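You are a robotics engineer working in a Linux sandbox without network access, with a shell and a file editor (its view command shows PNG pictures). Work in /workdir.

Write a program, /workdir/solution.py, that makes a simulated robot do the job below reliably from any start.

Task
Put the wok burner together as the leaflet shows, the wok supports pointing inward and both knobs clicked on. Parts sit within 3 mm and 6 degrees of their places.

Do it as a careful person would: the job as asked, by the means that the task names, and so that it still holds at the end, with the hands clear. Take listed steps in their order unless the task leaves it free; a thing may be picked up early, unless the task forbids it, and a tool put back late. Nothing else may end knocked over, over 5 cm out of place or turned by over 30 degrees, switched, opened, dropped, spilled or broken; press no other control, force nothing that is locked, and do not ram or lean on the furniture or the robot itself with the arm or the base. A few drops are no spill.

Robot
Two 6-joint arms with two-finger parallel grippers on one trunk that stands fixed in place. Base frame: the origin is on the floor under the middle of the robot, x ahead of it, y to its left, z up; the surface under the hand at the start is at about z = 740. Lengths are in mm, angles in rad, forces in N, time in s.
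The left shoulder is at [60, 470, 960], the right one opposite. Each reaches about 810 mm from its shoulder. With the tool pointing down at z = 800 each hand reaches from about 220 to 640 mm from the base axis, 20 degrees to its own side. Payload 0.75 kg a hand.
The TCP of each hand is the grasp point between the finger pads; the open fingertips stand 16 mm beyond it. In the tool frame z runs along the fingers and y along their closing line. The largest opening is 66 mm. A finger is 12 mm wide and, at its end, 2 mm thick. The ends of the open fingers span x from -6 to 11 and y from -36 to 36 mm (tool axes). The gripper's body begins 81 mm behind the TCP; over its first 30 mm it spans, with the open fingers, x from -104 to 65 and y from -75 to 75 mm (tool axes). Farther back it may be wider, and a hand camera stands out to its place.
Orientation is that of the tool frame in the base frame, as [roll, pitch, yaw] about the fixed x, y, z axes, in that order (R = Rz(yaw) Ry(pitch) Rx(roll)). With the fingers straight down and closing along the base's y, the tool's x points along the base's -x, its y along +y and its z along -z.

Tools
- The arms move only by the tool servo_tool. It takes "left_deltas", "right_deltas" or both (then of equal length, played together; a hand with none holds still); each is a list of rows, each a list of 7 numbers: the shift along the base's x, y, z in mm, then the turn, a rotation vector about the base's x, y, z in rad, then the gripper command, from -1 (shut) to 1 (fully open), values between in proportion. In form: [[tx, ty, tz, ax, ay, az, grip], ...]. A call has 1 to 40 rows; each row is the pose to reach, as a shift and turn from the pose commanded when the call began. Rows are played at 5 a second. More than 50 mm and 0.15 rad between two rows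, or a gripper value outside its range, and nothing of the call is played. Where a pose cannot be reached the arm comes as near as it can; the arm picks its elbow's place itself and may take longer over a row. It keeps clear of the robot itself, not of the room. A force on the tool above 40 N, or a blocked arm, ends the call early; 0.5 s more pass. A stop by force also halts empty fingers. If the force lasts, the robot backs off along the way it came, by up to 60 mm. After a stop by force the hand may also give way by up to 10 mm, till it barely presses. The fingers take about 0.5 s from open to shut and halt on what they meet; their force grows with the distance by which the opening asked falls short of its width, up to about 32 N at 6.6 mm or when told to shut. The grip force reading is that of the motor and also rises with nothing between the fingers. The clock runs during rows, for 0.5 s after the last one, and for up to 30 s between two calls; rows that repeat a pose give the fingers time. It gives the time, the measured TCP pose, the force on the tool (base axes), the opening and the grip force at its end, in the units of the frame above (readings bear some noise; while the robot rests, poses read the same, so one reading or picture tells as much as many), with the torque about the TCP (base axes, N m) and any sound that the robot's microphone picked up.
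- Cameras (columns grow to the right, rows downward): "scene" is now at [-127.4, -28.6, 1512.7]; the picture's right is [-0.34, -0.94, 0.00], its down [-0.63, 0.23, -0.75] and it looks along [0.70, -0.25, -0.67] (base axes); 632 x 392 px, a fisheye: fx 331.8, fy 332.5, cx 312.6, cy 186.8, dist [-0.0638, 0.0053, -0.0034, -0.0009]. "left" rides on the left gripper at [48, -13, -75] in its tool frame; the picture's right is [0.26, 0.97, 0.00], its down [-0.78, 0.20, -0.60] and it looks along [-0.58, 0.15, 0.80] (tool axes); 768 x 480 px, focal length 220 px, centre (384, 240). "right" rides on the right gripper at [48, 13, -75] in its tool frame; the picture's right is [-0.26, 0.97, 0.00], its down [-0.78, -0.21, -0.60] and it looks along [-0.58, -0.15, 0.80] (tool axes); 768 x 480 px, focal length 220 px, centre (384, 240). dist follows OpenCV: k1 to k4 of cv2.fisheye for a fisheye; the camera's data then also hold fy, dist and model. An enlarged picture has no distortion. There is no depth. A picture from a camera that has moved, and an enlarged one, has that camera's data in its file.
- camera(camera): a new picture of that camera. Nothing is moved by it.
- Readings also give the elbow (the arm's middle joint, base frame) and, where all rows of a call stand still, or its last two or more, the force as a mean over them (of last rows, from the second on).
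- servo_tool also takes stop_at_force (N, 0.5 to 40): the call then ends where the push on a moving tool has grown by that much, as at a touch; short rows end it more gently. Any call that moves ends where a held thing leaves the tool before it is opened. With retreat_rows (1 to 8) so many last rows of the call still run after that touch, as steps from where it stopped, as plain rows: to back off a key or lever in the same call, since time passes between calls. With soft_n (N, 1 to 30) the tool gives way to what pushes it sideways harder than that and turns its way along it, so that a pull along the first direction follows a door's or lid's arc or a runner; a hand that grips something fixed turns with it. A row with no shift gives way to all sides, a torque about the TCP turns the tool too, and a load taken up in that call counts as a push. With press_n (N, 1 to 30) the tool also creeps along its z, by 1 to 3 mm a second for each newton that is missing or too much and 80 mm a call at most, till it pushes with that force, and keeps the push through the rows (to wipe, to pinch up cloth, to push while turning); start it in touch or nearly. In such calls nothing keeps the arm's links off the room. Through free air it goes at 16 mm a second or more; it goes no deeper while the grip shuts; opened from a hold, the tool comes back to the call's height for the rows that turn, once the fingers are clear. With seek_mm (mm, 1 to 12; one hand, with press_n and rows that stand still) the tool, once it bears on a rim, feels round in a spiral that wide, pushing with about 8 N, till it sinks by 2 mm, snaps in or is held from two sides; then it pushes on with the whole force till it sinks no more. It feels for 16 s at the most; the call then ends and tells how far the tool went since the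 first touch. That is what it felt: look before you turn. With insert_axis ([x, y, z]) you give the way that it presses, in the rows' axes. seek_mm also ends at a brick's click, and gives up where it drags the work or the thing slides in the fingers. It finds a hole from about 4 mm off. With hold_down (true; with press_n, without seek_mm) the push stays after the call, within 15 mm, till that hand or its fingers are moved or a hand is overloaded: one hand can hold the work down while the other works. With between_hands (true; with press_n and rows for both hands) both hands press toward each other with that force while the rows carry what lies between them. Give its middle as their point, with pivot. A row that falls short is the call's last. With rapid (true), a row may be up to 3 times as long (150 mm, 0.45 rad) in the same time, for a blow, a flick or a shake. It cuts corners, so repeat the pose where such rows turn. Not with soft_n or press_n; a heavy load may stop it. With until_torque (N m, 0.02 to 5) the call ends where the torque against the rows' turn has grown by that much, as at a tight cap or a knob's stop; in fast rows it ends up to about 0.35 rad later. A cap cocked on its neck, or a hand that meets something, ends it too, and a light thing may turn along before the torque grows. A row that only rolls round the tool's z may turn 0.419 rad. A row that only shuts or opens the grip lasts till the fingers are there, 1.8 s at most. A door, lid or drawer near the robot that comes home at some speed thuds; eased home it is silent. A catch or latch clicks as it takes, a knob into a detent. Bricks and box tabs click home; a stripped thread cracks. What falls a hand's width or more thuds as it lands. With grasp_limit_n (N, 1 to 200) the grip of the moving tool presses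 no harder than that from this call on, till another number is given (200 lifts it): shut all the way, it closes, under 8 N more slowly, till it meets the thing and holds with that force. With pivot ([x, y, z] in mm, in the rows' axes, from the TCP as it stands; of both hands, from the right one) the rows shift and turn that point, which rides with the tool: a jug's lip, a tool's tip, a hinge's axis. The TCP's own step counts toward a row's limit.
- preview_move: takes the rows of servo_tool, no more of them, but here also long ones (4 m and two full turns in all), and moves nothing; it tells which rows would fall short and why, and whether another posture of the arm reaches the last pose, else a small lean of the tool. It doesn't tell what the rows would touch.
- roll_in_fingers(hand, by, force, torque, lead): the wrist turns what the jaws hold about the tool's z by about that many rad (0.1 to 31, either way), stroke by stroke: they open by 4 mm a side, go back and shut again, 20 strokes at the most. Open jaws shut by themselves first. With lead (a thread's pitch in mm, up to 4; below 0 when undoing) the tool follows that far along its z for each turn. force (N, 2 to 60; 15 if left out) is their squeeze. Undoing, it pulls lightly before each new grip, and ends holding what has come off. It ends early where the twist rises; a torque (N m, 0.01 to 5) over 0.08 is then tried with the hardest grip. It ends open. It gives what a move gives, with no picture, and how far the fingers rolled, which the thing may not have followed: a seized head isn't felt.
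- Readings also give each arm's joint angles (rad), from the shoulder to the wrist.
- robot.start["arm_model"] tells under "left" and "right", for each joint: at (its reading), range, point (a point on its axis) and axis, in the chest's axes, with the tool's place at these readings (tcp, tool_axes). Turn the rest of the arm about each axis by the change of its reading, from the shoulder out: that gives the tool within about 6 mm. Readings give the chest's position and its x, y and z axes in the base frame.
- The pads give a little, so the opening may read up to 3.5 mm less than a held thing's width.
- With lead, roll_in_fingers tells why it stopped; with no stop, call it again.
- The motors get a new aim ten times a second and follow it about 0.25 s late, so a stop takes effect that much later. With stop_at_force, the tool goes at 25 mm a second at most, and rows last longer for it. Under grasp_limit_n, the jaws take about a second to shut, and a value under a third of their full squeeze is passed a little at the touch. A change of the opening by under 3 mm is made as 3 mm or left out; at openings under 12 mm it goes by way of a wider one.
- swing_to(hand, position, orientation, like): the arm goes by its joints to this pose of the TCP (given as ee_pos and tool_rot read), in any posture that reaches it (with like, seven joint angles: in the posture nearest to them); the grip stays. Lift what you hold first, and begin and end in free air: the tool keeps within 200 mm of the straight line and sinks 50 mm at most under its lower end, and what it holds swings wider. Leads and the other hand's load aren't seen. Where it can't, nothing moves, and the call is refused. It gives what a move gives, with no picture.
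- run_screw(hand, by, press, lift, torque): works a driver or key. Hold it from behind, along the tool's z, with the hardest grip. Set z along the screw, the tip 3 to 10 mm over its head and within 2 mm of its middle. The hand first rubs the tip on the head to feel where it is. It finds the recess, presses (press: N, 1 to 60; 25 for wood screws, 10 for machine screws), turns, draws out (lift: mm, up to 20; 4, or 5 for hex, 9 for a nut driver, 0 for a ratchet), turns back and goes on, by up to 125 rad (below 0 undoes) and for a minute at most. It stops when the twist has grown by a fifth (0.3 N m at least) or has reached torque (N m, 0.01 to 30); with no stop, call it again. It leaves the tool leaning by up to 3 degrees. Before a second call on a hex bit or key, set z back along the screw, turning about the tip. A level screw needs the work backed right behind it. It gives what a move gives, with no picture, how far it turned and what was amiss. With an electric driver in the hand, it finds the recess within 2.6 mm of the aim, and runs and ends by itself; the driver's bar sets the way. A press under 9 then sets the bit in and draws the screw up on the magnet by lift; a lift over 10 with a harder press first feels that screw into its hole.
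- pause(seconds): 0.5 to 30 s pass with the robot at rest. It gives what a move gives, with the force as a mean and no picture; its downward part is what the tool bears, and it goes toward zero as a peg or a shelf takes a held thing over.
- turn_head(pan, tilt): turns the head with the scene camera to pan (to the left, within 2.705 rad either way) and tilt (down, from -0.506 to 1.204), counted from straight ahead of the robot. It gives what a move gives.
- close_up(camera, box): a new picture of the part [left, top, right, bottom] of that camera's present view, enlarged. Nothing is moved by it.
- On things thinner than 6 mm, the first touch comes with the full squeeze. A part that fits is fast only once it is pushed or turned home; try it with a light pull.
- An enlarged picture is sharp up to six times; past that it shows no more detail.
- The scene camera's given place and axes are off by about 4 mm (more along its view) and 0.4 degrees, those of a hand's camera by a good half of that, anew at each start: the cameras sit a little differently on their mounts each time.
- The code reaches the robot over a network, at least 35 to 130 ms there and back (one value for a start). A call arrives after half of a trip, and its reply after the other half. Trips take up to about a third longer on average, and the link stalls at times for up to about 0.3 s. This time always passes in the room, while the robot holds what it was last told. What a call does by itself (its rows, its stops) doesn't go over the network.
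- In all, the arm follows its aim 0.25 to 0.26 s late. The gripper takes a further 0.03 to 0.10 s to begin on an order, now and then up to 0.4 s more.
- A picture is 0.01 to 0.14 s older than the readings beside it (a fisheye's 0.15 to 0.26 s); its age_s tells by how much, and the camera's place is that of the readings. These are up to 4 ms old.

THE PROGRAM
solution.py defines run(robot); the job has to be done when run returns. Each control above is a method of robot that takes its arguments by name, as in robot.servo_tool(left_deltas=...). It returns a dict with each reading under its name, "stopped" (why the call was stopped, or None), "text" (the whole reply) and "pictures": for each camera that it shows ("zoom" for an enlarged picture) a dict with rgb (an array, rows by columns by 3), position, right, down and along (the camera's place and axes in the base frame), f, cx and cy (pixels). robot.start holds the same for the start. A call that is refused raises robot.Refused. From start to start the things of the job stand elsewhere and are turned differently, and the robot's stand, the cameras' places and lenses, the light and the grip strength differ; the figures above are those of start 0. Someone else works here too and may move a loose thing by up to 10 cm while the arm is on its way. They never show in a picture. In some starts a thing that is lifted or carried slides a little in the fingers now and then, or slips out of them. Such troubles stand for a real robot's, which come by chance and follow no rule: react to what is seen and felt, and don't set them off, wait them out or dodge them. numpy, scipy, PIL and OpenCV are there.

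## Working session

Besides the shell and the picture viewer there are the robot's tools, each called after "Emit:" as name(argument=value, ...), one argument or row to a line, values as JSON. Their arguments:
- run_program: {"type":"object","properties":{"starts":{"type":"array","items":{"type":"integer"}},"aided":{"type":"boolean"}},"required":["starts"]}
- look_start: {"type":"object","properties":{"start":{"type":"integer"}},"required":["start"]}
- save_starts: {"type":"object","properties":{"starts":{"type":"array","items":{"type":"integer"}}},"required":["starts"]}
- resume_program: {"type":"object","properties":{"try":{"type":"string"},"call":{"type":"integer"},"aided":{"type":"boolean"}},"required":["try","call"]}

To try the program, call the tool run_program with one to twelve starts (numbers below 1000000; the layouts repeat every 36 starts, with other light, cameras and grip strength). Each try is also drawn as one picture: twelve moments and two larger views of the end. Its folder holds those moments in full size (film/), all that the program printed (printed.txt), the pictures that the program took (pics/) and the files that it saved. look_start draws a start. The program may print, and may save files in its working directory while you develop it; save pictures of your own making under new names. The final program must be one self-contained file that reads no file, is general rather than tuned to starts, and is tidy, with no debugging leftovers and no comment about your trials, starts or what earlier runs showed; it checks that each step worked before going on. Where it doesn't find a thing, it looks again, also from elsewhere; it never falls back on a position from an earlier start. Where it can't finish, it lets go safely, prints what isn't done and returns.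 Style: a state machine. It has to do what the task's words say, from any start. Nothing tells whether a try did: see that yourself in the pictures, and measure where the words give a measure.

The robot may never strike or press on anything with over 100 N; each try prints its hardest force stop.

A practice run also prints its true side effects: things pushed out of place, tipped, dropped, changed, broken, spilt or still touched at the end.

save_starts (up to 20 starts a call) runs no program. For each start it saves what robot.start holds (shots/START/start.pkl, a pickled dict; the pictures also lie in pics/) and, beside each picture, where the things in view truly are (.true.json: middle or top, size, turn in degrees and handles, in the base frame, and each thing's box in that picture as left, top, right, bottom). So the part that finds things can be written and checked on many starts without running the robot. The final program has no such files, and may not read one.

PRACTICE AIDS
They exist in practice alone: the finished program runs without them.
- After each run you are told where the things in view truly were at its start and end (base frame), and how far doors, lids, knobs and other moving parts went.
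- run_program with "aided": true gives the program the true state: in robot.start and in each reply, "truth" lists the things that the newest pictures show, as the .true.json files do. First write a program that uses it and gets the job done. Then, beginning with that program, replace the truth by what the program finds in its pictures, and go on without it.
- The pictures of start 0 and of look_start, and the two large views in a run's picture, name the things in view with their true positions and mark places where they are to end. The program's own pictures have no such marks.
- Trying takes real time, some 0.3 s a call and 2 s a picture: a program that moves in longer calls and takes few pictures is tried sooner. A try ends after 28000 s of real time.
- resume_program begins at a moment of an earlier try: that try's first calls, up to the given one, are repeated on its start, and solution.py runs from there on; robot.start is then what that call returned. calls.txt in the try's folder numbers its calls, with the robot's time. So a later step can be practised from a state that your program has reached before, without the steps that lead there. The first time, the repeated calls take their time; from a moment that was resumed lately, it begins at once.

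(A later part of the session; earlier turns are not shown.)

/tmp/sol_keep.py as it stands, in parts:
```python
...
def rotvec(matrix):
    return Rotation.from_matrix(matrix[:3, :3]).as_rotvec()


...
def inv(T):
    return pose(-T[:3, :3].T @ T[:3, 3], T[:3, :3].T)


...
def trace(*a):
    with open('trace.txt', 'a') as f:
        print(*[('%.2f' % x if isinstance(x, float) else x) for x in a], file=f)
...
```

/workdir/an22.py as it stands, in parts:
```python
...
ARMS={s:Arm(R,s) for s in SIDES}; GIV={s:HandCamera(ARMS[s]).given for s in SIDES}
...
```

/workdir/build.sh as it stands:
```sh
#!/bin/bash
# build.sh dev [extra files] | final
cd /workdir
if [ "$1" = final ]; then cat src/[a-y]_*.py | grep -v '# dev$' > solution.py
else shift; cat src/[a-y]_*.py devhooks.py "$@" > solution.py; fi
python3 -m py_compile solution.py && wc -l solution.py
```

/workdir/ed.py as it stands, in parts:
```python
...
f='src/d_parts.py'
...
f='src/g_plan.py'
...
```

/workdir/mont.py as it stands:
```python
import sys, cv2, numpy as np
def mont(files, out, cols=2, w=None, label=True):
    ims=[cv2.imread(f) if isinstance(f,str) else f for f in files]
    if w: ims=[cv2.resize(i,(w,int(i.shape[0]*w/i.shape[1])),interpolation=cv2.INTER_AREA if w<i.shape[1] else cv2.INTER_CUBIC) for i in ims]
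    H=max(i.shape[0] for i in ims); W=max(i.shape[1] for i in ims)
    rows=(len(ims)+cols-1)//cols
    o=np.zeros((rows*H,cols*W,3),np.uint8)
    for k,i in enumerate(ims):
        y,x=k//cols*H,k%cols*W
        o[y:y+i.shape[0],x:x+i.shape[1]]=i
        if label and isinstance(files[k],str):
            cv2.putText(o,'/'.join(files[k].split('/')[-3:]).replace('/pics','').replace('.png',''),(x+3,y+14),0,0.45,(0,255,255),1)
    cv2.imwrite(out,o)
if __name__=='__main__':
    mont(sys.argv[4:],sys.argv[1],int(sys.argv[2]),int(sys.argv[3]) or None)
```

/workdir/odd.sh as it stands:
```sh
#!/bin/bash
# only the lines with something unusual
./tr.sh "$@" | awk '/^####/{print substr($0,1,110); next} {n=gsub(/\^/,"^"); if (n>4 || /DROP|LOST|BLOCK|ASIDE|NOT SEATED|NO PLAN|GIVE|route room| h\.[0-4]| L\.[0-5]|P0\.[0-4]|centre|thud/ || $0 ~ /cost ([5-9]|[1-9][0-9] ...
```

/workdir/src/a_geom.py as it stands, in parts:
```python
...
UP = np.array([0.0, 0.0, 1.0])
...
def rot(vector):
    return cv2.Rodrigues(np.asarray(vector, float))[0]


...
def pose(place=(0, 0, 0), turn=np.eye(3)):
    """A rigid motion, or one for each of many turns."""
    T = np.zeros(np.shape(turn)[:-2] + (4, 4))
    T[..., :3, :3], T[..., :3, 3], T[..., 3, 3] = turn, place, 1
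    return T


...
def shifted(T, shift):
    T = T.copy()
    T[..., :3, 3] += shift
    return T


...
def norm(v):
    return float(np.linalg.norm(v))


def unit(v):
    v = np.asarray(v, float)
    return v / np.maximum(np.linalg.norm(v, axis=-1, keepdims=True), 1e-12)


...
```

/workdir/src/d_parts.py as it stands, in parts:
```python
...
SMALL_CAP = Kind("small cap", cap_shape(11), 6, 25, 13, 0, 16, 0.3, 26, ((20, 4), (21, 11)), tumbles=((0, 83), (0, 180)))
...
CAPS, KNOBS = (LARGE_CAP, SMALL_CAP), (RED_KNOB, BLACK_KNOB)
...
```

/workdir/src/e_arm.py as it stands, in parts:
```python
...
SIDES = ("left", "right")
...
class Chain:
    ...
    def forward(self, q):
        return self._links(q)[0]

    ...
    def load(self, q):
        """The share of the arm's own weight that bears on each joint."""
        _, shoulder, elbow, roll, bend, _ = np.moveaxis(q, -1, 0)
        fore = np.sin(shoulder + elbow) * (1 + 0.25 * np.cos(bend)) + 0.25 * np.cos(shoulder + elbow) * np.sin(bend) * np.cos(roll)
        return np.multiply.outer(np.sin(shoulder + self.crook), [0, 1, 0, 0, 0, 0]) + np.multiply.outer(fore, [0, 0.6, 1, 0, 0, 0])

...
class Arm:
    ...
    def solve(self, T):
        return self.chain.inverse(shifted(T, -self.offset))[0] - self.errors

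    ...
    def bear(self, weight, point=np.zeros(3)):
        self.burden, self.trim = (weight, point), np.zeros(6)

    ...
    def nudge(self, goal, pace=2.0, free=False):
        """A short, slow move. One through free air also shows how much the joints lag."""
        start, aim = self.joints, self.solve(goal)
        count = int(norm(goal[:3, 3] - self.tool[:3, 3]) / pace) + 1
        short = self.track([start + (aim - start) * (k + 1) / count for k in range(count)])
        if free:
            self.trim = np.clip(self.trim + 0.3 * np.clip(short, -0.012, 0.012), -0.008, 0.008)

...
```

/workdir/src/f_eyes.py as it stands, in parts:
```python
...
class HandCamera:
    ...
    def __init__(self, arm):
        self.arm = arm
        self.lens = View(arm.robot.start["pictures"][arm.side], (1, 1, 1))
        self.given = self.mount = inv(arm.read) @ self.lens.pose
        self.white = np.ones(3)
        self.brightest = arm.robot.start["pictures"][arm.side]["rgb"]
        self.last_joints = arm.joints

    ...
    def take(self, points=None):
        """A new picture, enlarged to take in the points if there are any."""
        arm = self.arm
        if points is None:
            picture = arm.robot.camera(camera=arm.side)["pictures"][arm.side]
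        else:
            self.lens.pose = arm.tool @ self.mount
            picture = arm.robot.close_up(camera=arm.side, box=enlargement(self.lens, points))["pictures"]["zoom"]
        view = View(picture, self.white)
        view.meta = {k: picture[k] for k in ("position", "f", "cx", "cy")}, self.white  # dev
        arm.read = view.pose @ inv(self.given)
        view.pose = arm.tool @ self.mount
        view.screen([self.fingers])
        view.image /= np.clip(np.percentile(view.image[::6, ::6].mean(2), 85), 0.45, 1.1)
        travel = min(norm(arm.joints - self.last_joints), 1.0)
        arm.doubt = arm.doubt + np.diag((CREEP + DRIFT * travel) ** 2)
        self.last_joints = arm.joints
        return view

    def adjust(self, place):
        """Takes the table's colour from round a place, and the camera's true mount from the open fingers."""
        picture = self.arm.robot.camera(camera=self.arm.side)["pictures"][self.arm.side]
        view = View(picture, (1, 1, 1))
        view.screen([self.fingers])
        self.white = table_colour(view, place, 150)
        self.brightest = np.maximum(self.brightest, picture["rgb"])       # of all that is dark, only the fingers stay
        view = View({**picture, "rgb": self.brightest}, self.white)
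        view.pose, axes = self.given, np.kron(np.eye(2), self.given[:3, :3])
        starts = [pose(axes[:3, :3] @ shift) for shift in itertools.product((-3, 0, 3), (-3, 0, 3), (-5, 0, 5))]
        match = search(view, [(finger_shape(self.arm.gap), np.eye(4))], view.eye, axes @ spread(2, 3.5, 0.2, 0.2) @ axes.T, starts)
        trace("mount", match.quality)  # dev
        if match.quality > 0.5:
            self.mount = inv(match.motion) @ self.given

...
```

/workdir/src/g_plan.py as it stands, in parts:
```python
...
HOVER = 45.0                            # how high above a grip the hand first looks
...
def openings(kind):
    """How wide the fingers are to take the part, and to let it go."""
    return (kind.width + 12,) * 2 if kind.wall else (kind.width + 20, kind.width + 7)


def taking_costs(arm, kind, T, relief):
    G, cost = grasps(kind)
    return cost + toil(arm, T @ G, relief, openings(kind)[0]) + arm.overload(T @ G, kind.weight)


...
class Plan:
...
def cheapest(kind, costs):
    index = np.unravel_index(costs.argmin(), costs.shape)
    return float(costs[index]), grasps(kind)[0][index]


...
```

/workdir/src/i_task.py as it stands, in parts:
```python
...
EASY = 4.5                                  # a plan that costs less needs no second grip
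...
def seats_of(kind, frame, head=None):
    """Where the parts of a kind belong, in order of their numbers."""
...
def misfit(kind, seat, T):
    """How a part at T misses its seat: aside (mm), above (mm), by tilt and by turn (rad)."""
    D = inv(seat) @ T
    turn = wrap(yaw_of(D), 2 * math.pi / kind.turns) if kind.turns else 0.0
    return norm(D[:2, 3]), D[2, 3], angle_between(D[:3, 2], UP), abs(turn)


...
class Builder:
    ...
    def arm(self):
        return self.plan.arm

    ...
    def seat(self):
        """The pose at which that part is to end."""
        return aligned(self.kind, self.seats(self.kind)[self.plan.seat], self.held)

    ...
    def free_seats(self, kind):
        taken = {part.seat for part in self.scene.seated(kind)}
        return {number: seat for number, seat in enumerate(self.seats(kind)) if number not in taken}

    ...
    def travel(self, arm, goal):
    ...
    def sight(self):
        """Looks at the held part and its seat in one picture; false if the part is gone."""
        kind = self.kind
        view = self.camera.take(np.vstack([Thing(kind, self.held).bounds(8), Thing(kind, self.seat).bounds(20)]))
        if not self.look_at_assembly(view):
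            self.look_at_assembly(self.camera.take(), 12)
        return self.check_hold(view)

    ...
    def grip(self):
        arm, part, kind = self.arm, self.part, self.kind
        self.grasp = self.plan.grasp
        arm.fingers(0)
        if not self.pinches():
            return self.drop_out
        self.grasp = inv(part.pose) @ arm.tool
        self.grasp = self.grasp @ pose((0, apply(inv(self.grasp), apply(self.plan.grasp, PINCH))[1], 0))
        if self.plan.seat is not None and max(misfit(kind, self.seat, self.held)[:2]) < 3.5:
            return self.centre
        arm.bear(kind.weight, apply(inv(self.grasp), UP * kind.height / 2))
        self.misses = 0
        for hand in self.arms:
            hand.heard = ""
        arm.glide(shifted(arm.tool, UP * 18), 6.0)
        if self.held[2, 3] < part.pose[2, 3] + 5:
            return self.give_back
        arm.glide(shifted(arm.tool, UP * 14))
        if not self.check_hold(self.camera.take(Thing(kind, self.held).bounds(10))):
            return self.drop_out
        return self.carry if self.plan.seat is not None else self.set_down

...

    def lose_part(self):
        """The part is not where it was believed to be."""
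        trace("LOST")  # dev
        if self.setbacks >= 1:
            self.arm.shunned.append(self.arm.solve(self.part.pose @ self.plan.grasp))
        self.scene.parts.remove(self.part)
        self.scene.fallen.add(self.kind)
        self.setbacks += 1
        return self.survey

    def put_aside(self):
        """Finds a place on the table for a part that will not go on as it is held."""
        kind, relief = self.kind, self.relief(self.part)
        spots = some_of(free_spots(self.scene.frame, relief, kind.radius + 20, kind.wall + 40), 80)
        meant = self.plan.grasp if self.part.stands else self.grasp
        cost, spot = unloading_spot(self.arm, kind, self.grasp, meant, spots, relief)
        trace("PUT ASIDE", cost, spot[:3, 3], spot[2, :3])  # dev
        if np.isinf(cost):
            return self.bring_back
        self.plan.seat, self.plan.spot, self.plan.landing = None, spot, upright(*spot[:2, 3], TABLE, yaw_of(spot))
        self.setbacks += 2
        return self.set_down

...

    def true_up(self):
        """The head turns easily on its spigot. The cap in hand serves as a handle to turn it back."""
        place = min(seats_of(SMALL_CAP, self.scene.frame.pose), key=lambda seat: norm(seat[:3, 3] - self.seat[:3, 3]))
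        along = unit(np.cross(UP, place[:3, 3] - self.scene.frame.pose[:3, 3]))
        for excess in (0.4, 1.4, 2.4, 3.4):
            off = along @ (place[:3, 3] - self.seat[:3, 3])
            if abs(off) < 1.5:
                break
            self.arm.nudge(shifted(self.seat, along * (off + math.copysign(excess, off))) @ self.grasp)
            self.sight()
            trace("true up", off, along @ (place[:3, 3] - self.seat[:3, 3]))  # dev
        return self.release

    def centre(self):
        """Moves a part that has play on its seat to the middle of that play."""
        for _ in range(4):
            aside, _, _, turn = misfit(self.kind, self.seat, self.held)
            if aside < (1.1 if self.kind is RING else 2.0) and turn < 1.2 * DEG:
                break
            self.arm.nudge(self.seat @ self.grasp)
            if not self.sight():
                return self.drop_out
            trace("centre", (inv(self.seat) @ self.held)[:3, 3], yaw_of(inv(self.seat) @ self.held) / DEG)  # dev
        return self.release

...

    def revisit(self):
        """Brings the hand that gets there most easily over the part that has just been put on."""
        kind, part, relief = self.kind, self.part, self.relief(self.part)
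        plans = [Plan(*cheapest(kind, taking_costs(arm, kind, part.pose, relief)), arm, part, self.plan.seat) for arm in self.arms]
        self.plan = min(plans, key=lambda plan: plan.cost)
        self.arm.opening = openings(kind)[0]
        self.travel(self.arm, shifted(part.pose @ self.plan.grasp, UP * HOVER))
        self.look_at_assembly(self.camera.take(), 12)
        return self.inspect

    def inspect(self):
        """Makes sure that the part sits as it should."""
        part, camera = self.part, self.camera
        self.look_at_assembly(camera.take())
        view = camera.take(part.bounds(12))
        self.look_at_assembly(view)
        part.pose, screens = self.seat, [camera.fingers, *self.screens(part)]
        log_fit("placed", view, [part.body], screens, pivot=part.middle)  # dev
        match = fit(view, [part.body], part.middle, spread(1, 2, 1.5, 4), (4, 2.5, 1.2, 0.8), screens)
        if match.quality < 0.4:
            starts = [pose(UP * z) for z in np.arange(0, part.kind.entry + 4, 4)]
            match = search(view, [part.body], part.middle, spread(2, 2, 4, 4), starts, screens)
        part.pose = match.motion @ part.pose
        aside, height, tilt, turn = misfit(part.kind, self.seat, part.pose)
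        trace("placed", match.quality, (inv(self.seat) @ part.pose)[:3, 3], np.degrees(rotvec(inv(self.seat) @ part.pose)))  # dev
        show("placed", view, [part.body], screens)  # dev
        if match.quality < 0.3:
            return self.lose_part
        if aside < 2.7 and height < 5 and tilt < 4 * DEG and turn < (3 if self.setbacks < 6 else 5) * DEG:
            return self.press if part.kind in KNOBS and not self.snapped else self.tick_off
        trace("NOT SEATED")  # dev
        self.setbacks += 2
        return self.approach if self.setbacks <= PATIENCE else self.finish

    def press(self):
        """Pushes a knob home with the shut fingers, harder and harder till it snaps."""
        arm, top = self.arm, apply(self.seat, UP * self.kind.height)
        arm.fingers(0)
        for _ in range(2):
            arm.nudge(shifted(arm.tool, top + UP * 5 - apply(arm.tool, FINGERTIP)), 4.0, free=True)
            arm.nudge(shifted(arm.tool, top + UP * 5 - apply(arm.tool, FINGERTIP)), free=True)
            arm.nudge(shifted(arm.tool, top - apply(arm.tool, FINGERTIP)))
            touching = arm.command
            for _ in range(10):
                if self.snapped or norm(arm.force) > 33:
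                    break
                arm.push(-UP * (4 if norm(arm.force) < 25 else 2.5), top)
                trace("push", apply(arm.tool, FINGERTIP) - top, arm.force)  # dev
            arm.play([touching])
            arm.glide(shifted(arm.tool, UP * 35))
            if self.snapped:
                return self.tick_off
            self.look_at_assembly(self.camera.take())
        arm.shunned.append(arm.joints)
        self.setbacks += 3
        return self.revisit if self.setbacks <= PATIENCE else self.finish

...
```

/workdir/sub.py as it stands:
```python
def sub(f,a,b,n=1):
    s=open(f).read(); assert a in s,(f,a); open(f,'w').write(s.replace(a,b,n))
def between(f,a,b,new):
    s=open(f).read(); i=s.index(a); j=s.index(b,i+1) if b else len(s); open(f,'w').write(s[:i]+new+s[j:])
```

View /workdir/v/a.png

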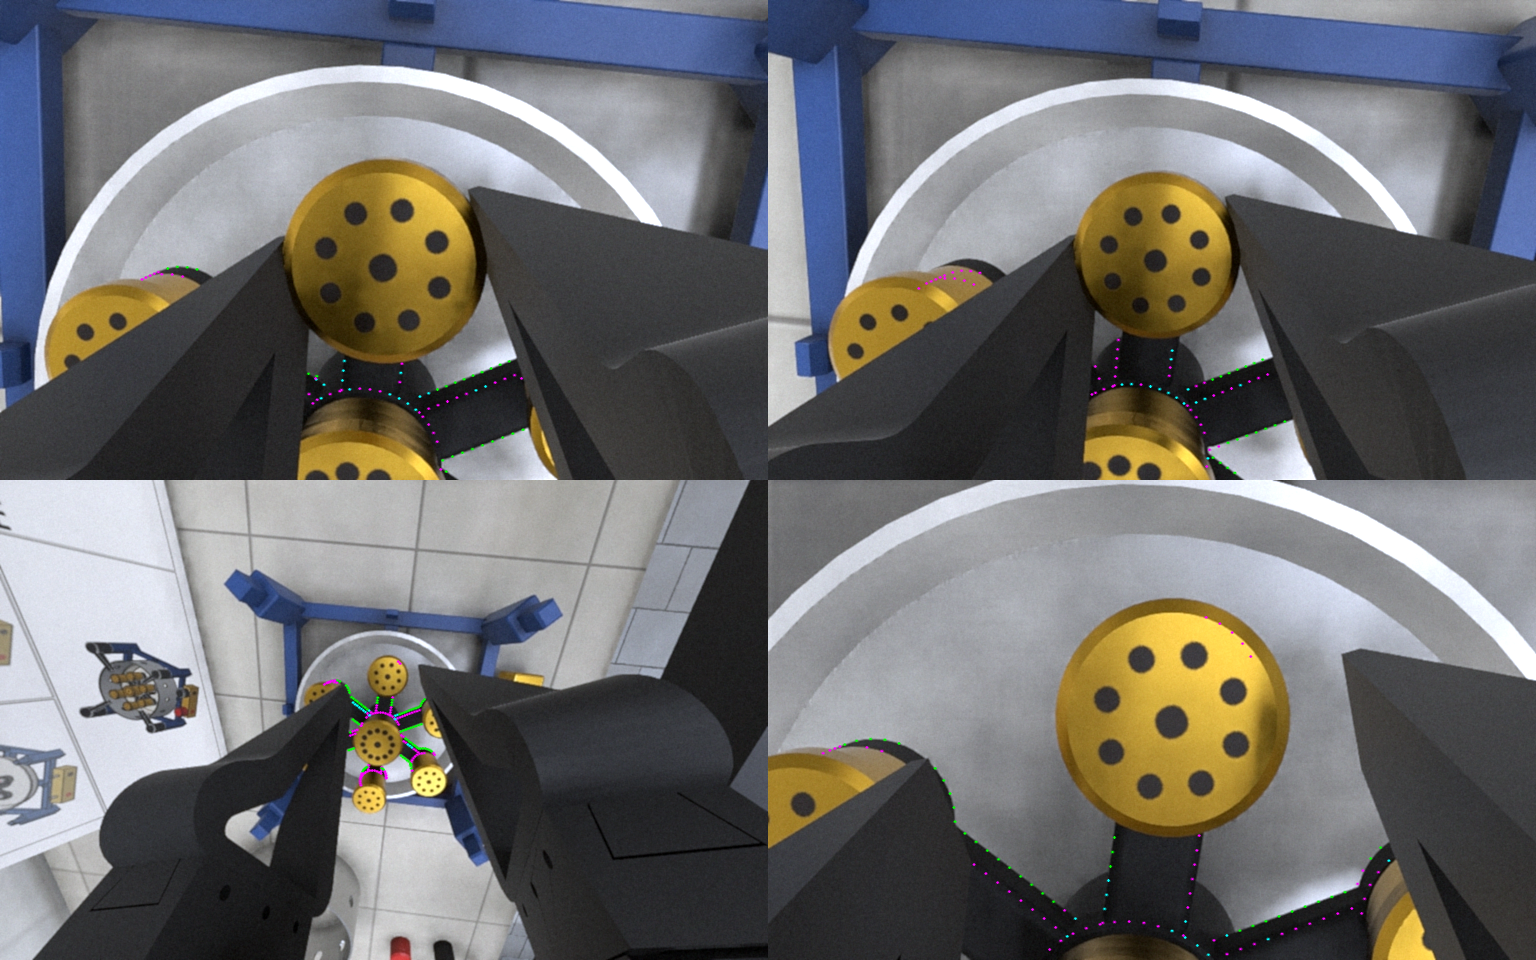

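```bash
cd /workdir && cat an26.py; python3 - <<'E'
from dev import *
L=pickle.load(open('runs/031_start50/log.pkl','rb'))
M=[m for m in L['moves'] if abs(m['burden'][0]-0.3)<1e-6]
np.set_printoptions(precision=1,suppress=True,linewidth=220)
for m in M[-10:]:
    print(m['by'][:2],'want',(m['aim']-m['start'])*1e3,'got',(m['end']-m['start'])*1e3,'cmd-end',(m['cmd']-m['end'])*1e3,'trim',m['trim']*1e3)
print(M[-1]['end'])
E
```

```text
from dev import *
from an22 import ARMS
np.set_printoptions(precision=1, suppress=True, linewidth=200)
L=pickle.load(open(f'runs/{sys.argv[1]}/log.pkl','rb'))['moves']
w=float(sys.argv[2]); k=[i for i,m in enumerate(L) if m['burden'][0]==w][0]
for i,m in list(enumerate(L))[k+int(sys.argv[3]):k+int(sys.argv[4])]:
    a=ARMS[m['side']]; a.burden=m['burden']; a.trim=m['trim']; f=lambda q:a.chain.forward(q)[:3,3]
    print(i,m['by'][0][:6],m['by'][1][:7],m['by'][2][:7],'q',m['end']*10,'end',f(m['end']).round(),'short',(m['aim']-m['end'])*1e3,'mm',f(m['aim'])-f(m['end']),'trim',(m['trim']*1e3).round())
['follow', 'travel'] want [ 1065.5   683.9 -1509.1  -500.3   714.1 -1254.2] got [ 1064.7   683.4 -1504.3  -500.4   713.1 -1251.3] cmd-end [  3.8  -6.  -19.4  -3.6   5.9  -5.9] trim [0. 0. 0. 0. 0. 0.]
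['nudge', 'line_up'] want [  0.6  21.7  -1.4   0.  -13.7   4.6] got [ -0.7  18.4  -6.1   0.9 -22.5   3.5] cmd-end [ 4.3 -3.3 -9.9 -2.1  4.7  4.1] trim [0. 0. 0. 0. 0. 0.]
['nudge', 'line_up'] want [  0.8  14.  -15.2  -0.8  26.3  -6.4] got [  0.7  11.6 -10.8  -1.1  24.8  -3.3] cmd-end [  3.5  -3.3 -17.6  -3.7   9.   -5.8] trim [ 0.4  1.   1.4 -0.3  2.7  0.3]
['nudge', 'line_up'] want [ -3.1  17.  -33.9   5.8  22.  -11. ] got [ -1.3  16.3 -27.9   1.8  19.4 -11.6] cmd-end [ -4.5  -4.3 -20.5   5.1  10.5  -3.1] trim [ 0.4  1.7  0.1 -0.2  3.1 -0.6]
['nudge', 'line_up'] want [ -3.8   8.6 -22.    5.6  12.7  -9. ] got [ -4.3   3.4  -7.6   7.2   3.2 -10.3] cmd-end [ -2.6   0.4 -30.7   0.7  18.2  -2.2] trim [-0.1  1.9 -1.7  1.   3.8 -0.5]
['nudge', 'line_up'] want [ -1.7  10.2 -24.7   0.8  15.4  -6.2] got [ -2.2   8.9 -21.    3.2  17.5 -10.4] cmd-end [ -2.4  -2.  -23.6  -0.5   9.5   1.1] trim [ 0.   3.5 -5.3  0.5  6.7 -0.1]
['nudge', 'line_up'] want [ -0.8   5.7 -11.7  -1.7   1.5  -0.9] got [ -2.5   7.5 -12.   -0.3   4.8  -5.1] cmd-end [ -1.2  -4.7 -20.7  -5.3   7.7   2.4] trim [ 0.2  3.9 -6.4 -0.2  6.   1.2]
['nudge', 'aim_at'] want [  1.8  10.2  15.1  -1.7 -29.4  10.5] got [  2.8  12.4   9.2  -2.9 -25.8  15. ] cmd-end [ 2.7 -5.7  0.8 -3.1 -2.7  0.9] trim [ 0.7  3.3 -6.3 -0.6  5.1  2.4]
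['nudge', 'aim_at'] want [ -1.3   6.6  11.3   1.9 -16.4   2.6] got [  0.6   6.3  12.9   1.9 -17.6  10.3] cmd-end [-4.2 -3.2 -6.8  0.8  2.2 -2.2] trim [ 0.7  3.3 -6.3 -0.6  5.1  2.4]
['nudge', 'aim_at'] want [-2.3  8.6  1.5  0.6 -8.6  0. ] got [-0.6  2.2  2.5  0.7 -5.  -1.2] cmd-end [-4.   2.9 -6.1  0.6 -2.7 -1. ] trim [ 0.7  3.3 -6.3 -0.6  5.1  2.4]
[ 1.   0.9  1.  -0.3  1.5 -1. ]
```

```bash
cd /workdir && python3 - <<'E'
from dev import *
from an22 import ARMS
L=pickle.load(open('runs/031_start50/log.pkl','rb'))
M=[m for m in L['moves'] if abs(m['burden'][0]-0.3)<1e-6]
np.set_printoptions(precision=1,suppress=True,linewidth=220)
a=ARMS['right']; f=lambda q:a.chain.forward(q)[:3,3]
for p,m in zip(M[-10:],M[-9:]):
    print(m['by'][:2],'crept',(m['start']-p['end'])*1e3,'start',f(m['start']),'aim',f(m['aim']),'end',f(m['end']))
E
```

```text
['nudge', 'line_up'] crept [ 2.3 -4.2  6.9 -2.5 -4.3  1.2] start [401.2 -84.2 867.4] aim [401.5 -83.3 856.1] end [403.7 -80.9 858.6]
['nudge', 'line_up'] crept [ 1.1 -3.8  7.9 -0.6 -4.4  3.7] start [402.9 -81.3 858.4] aim [401.3 -83.3 856.1] end [401.  -83.8 856.2]
['nudge', 'line_up'] crept [ 2.  -4.  10.5 -1.7 -1.8  0.7] start [399.4 -84.9 855.6] aim [401.3 -83.1 856. ] end [400.6 -83.7 855. ]
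['nudge', 'line_up'] crept [ 0.9 -3.9  7.7  0.6 -3.6  3.8] start [399.6 -84.1 854.9] aim [401.6 -82.9 856.2] end [400.7 -84.  854.8]
['nudge', 'line_up'] crept [ 1.1 -3.9  7.3 -0.  -2.5  3.2] start [399.7 -84.5 854.8] aim [401.6 -83.1 856.3] end [400.7 -84.  856.1]
['nudge', 'line_up'] crept [ 1.2 -3.3  6.   0.1 -1.4  2.5] start [399.7 -84.4 856.2] aim [401.5 -83.1 856.3] end [401.5 -84.1 855.6]
['nudge', 'aim_at'] crept [0. 0. 0. 0. 0. 0.] start [401.5 -84.1 855.6] aim [401.5 -83.1 845.4] end [401.6 -82.4 845.9]
['nudge', 'aim_at'] crept [0. 0. 0. 0. 0. 0.] start [401.6 -82.4 845.9] aim [401.4 -83.1 838.9] end [400.6 -82.6 838.6]
['nudge', 'aim_at'] crept [0. 0. 0. 0. 0. 0.] start [400.6 -82.6 838.6] aim [401.5 -83.2 833.4] end [400.7 -82.7 836.6]
```

```bash
cd /workdir && cat > an32.py <<'E'
from dev import *
from an22 import ARMS
np.set_printoptions(precision=2,suppress=True,linewidth=220)
for run in sys.argv[1:]:
  L=pickle.load(open(f'runs/{run}/log.pkl','rb'))
  for side in SIDES:
    M=[m for m in L['moves'] if m['side']==side]
    a=ARMS[side]; D=[]
    for p,m in zip(M,M[1:]):
        if m['by'][1] in ('line_up','descend') and np.abs(m['start']-p['end']).max()>1e-9:
            d=inv(a.chain.forward(p['end']))@a.chain.forward(m['start'])
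            D.append(np.r_[d[:3,3],rotvec(d)*1e3])
    D=np.array(D)
    print(run,side,len(D),'median',np.median(D,0),'mad',1.48*np.median(np.abs(D-np.median(D,0)),0))
E
python3 an32.py 031_start50 031_start46 031_start49 031_start53 031_start54 031_start55
```

```text
031_start50 left 6 median [ 0.33  0.58 -0.04  1.13  1.09 -0.27] mad [0.57 0.38 0.71 1.01 0.73 0.87]
031_start50 right 17 median [-0.05  0.71 -0.11  0.27  0.23  1.27] mad [0.17 0.48 0.32 0.78 0.85 0.93]
031_start46 left 5 median [ 0.5   0.07  0.2  -0.51 -0.54 -0.05] mad [0.15 0.14 0.13 0.51 0.85 0.16]
031_start46 right 14 median [-0.05  0.32  0.2  -0.34 -1.33 -0.01] mad [0.4  0.32 0.44 0.35 0.82 0.77]
031_start49 left 5 median [-0.51 -0.28  0.23 -0.21 -0.31  1.14] mad [0.06 0.04 0.38 0.73 0.43 0.48]
031_start49 right 13 median [-0.67  0.25  0.21  0.28  0.44  1.09] mad [0.38 0.19 0.3  0.54 1.22 1.  ]
031_start53 left 2 median [ 0.51 -0.07  0.05  2.06 -0.87 -0.77] mad [0.33 0.04 0.   0.36 1.22 0.19]
031_start53 right 18 median [ 0.52 -0.13  0.    0.3  -0.79 -0.19] mad [0.4  0.22 0.16 0.44 1.15 0.37]
031_start54 left 7 median [-0.36 -0.3   0.31  0.35 -0.2  -1.07] mad [0.19 0.13 0.28 0.98 0.44 1.02]
031_start54 right 18 median [-0.78  0.21  0.2  -0.53 -0.12  0.94] mad [0.58 0.17 0.25 1.26 0.66 1.28]
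031_start55 left 14 median [-0.06 -0.78  0.25  1.89 -3.   -1.17] mad [0.39 0.37 0.29 0.63 2.13 1.12]
031_start55 right 10 median [ 0.14 -0.05  0.08 -1.12 -1.78 -0.78] mad [0.26 0.15 0.39 0.71 2.6  0.85]
```

```bash
cd /workdir && cat > ed.py <<'E'
from sub import *
f='src/f_eyes.py'
sub(f,'''        self.given = self.mount = inv(arm.read) @ self.lens.pose
''','''        self.given = inv(arm.read) @ self.lens.pose                   # its place on the tool as the robot reads both
        self.mount = self.given                                       # and as it really is
        self.taken = 1
''')
sub(f,'''        arm.read = view.pose @ inv(self.given)
''','''        self.steady(view)
''')
sub(f,'''    def adjust(self, place):''','''    def steady(self, view):
        """The camera's place is read with less noise than the tool's, so it stands in for that."""
        change = inv(self.arm.read @ self.given) @ view.pose
        if norm(change[:3, 3]) < 3:
            self.taken = min(self.taken + 1, 20)
            self.given = self.given @ pose(change[:3, 3] / self.taken, rot(rotvec(change) / self.taken))
        self.arm.read = view.pose @ inv(self.given)

    def adjust(self, place):''')
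f='src/i_task.py'
between(f,'    def true_up(self):','    def centre(self):','''    def drift(self, T):
        """The shift round the spigot that takes a small cap at T to its place in the frame."""
        place = min(seats_of(SMALL_CAP, self.scene.frame.pose), key=lambda seat: norm(seat[:3, 3] - T[:3, 3]))[:3, 3]
        along = unit(np.cross(UP, place - self.scene.frame.pose[:3, 3]))
        return along * (along @ (place - T[:3, 3]))

    def true_up(self):
        """The head turns easily on its spigot. The cap in hand serves as a handle to turn it back."""
        for excess in (0.4, 1.4, 2.4, 3.4):
            drift = max(self.drift(self.seat), self.drift(self.held), key=norm)
            if norm(drift) < 1.4:
                break
            self.arm.nudge(shifted(self.seat, self.drift(self.seat) + unit(drift) * excess) @ self.grasp)
            self.sight()
            trace("true up", norm(drift), norm(self.drift(self.seat)), norm(self.drift(self.held)))  # dev
        return self.release

''')
between(f,'    def revisit(self):','        self.arm.opening = openings(kind)[0]\n        self.travel(self.arm, shifted(part.pose','''    def regrip_plan(self):
        """The easiest way to get at the part that has just been put on."""
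        kind, part, relief = self.kind, self.part, self.relief(self.part)
        plans = [Plan(*cheapest(kind, taking_costs(arm, kind, part.pose, relief)), arm, part, self.plan.seat) for arm in self.arms]
        return min(plans, key=lambda plan: plan.cost)

    def revisit(self):
        """Brings a hand over that part again."""
        self.plan = self.regrip_plan()
''')
sub(f,'''        self.arm.opening = openings(kind)[0]
        self.travel(self.arm, shifted(part.pose @ self.plan.grasp, UP * HOVER))''','''        self.arm.opening = openings(self.kind)[0]
        self.travel(self.arm, shifted(self.part.pose @ self.plan.grasp, UP * HOVER))''')
sub(f,'''            return self.press if part.kind in KNOBS and not self.snapped else self.tick_off
''','''            return self.press if part.kind in KNOBS and not self.snapped else self.check_head
''')
sub(f,'''    def press(self):''','''    def check_head(self):
        """If the last cap has left the head turned, it is taken hold of again."""
        last = self.kind is SMALL_CAP and len(self.free_seats(SMALL_CAP)) == 1
        if last and norm(self.drift(self.seat)) > 1.5 and self.setbacks < 3:
            plan = self.regrip_plan()
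            trace("HEAD TURNED", norm(self.drift(self.seat)), plan.cost)  # dev
            if plan.cost < 2 * EASY:
                self.plan = plan
                self.setbacks += 1
                return self.approach
        return self.tick_off

    def press(self):''')
sub(f,'''            return self.centre
        arm.bear(''','''            return self.true_up if kind is SMALL_CAP else self.centre
        arm.bear(''')
E
python3 ed.py && sed -i 's/|thud/|thud|HEAD/' odd.sh && ./build.sh dev && cat src/a_geom.py | sed -n 1,84p
```

```text
2229 solution.py
import collections
import contextlib
import dataclasses
import functools
import itertools
import math

import cv2
import numpy as np
from scipy.spatial import ConvexHull
from scipy.spatial.transform import Rotation

cv2.setNumThreads(1)

UP = np.array([0.0, 0.0, 1.0])
DEG = math.pi / 180


# ---------------------------------------------------------------- rigid motions

def rot(vector):
    return cv2.Rodrigues(np.asarray(vector, float))[0]


def rotvec(matrix):
    return Rotation.from_matrix(matrix[:3, :3]).as_rotvec()


def pose(place=(0, 0, 0), turn=np.eye(3)):
    """A rigid motion, or one for each of many turns."""
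    T = np.zeros(np.shape(turn)[:-2] + (4, 4))
    T[..., :3, :3], T[..., :3, 3], T[..., 3, 3] = turn, place, 1
    return T


def upright(x, y, z, yaw=0.0):
    return pose((x, y, z), rot(UP * yaw))


def inv(T):
    return pose(-T[:3, :3].T @ T[:3, 3], T[:3, :3].T)


def apply(T, points):
    return np.asarray(points, float) @ T[:3, :3].T + T[:3, 3]


def shifted(T, shift):
    T = T.copy()
    T[..., :3, 3] += shift
    return T


def twist(pivot, shift, turn):
    """The motion that turns about the pivot and then shifts."""
    R = rot(turn)
    return pose(pivot - R @ pivot + shift, R)


def norm(v):
    return float(np.linalg.norm(v))


def unit(v):
    v = np.asarray(v, float)
    return v / np.maximum(np.linalg.norm(v, axis=-1, keepdims=True), 1e-12)


def wrap(angle, period=2 * math.pi):
    return (angle + period / 2) % period - period / 2


def yaw_of(T):
    return math.atan2(T[1, 0] - T[0, 1], T[0, 0] + T[1, 1])


def angle_between(a, b):
    return math.atan2(norm(np.cross(a, b)), float(np.dot(a, b)))


def turn_onto(a, b):
    """The shortest rotation vector that takes direction a onto b."""
    return unit(np.cross(a, b)) * angle_between(a, b)
```

```bash
cd /workdir && cat > ed.py <<'E'
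from sub import *
f='src/i_task.py'
between(f,'    def lose_part(self):','    def put_aside(self):','''    def lose_part(self):
        """The part is not seen where it was believed to be. On its seat it is first looked at from elsewhere."""
        trace("LOST")  # dev
        mounted = self.plan.seat is not None and misfit(self.kind, self.seat, self.held)[0] < 8
        if mounted or self.setbacks >= 1:
            self.arm.shunned.append(self.arm.solve(self.part.pose @ self.plan.grasp))
        self.setbacks += 1
        if mounted and self.setbacks < 4:
            self.part.pose = self.seat
            return self.revisit
        self.scene.parts.remove(self.part)
        self.scene.fallen.add(self.kind)
        return self.survey

''')
E
python3 ed.py && ./build.sh dev
```

```text
2233 solution.py
```

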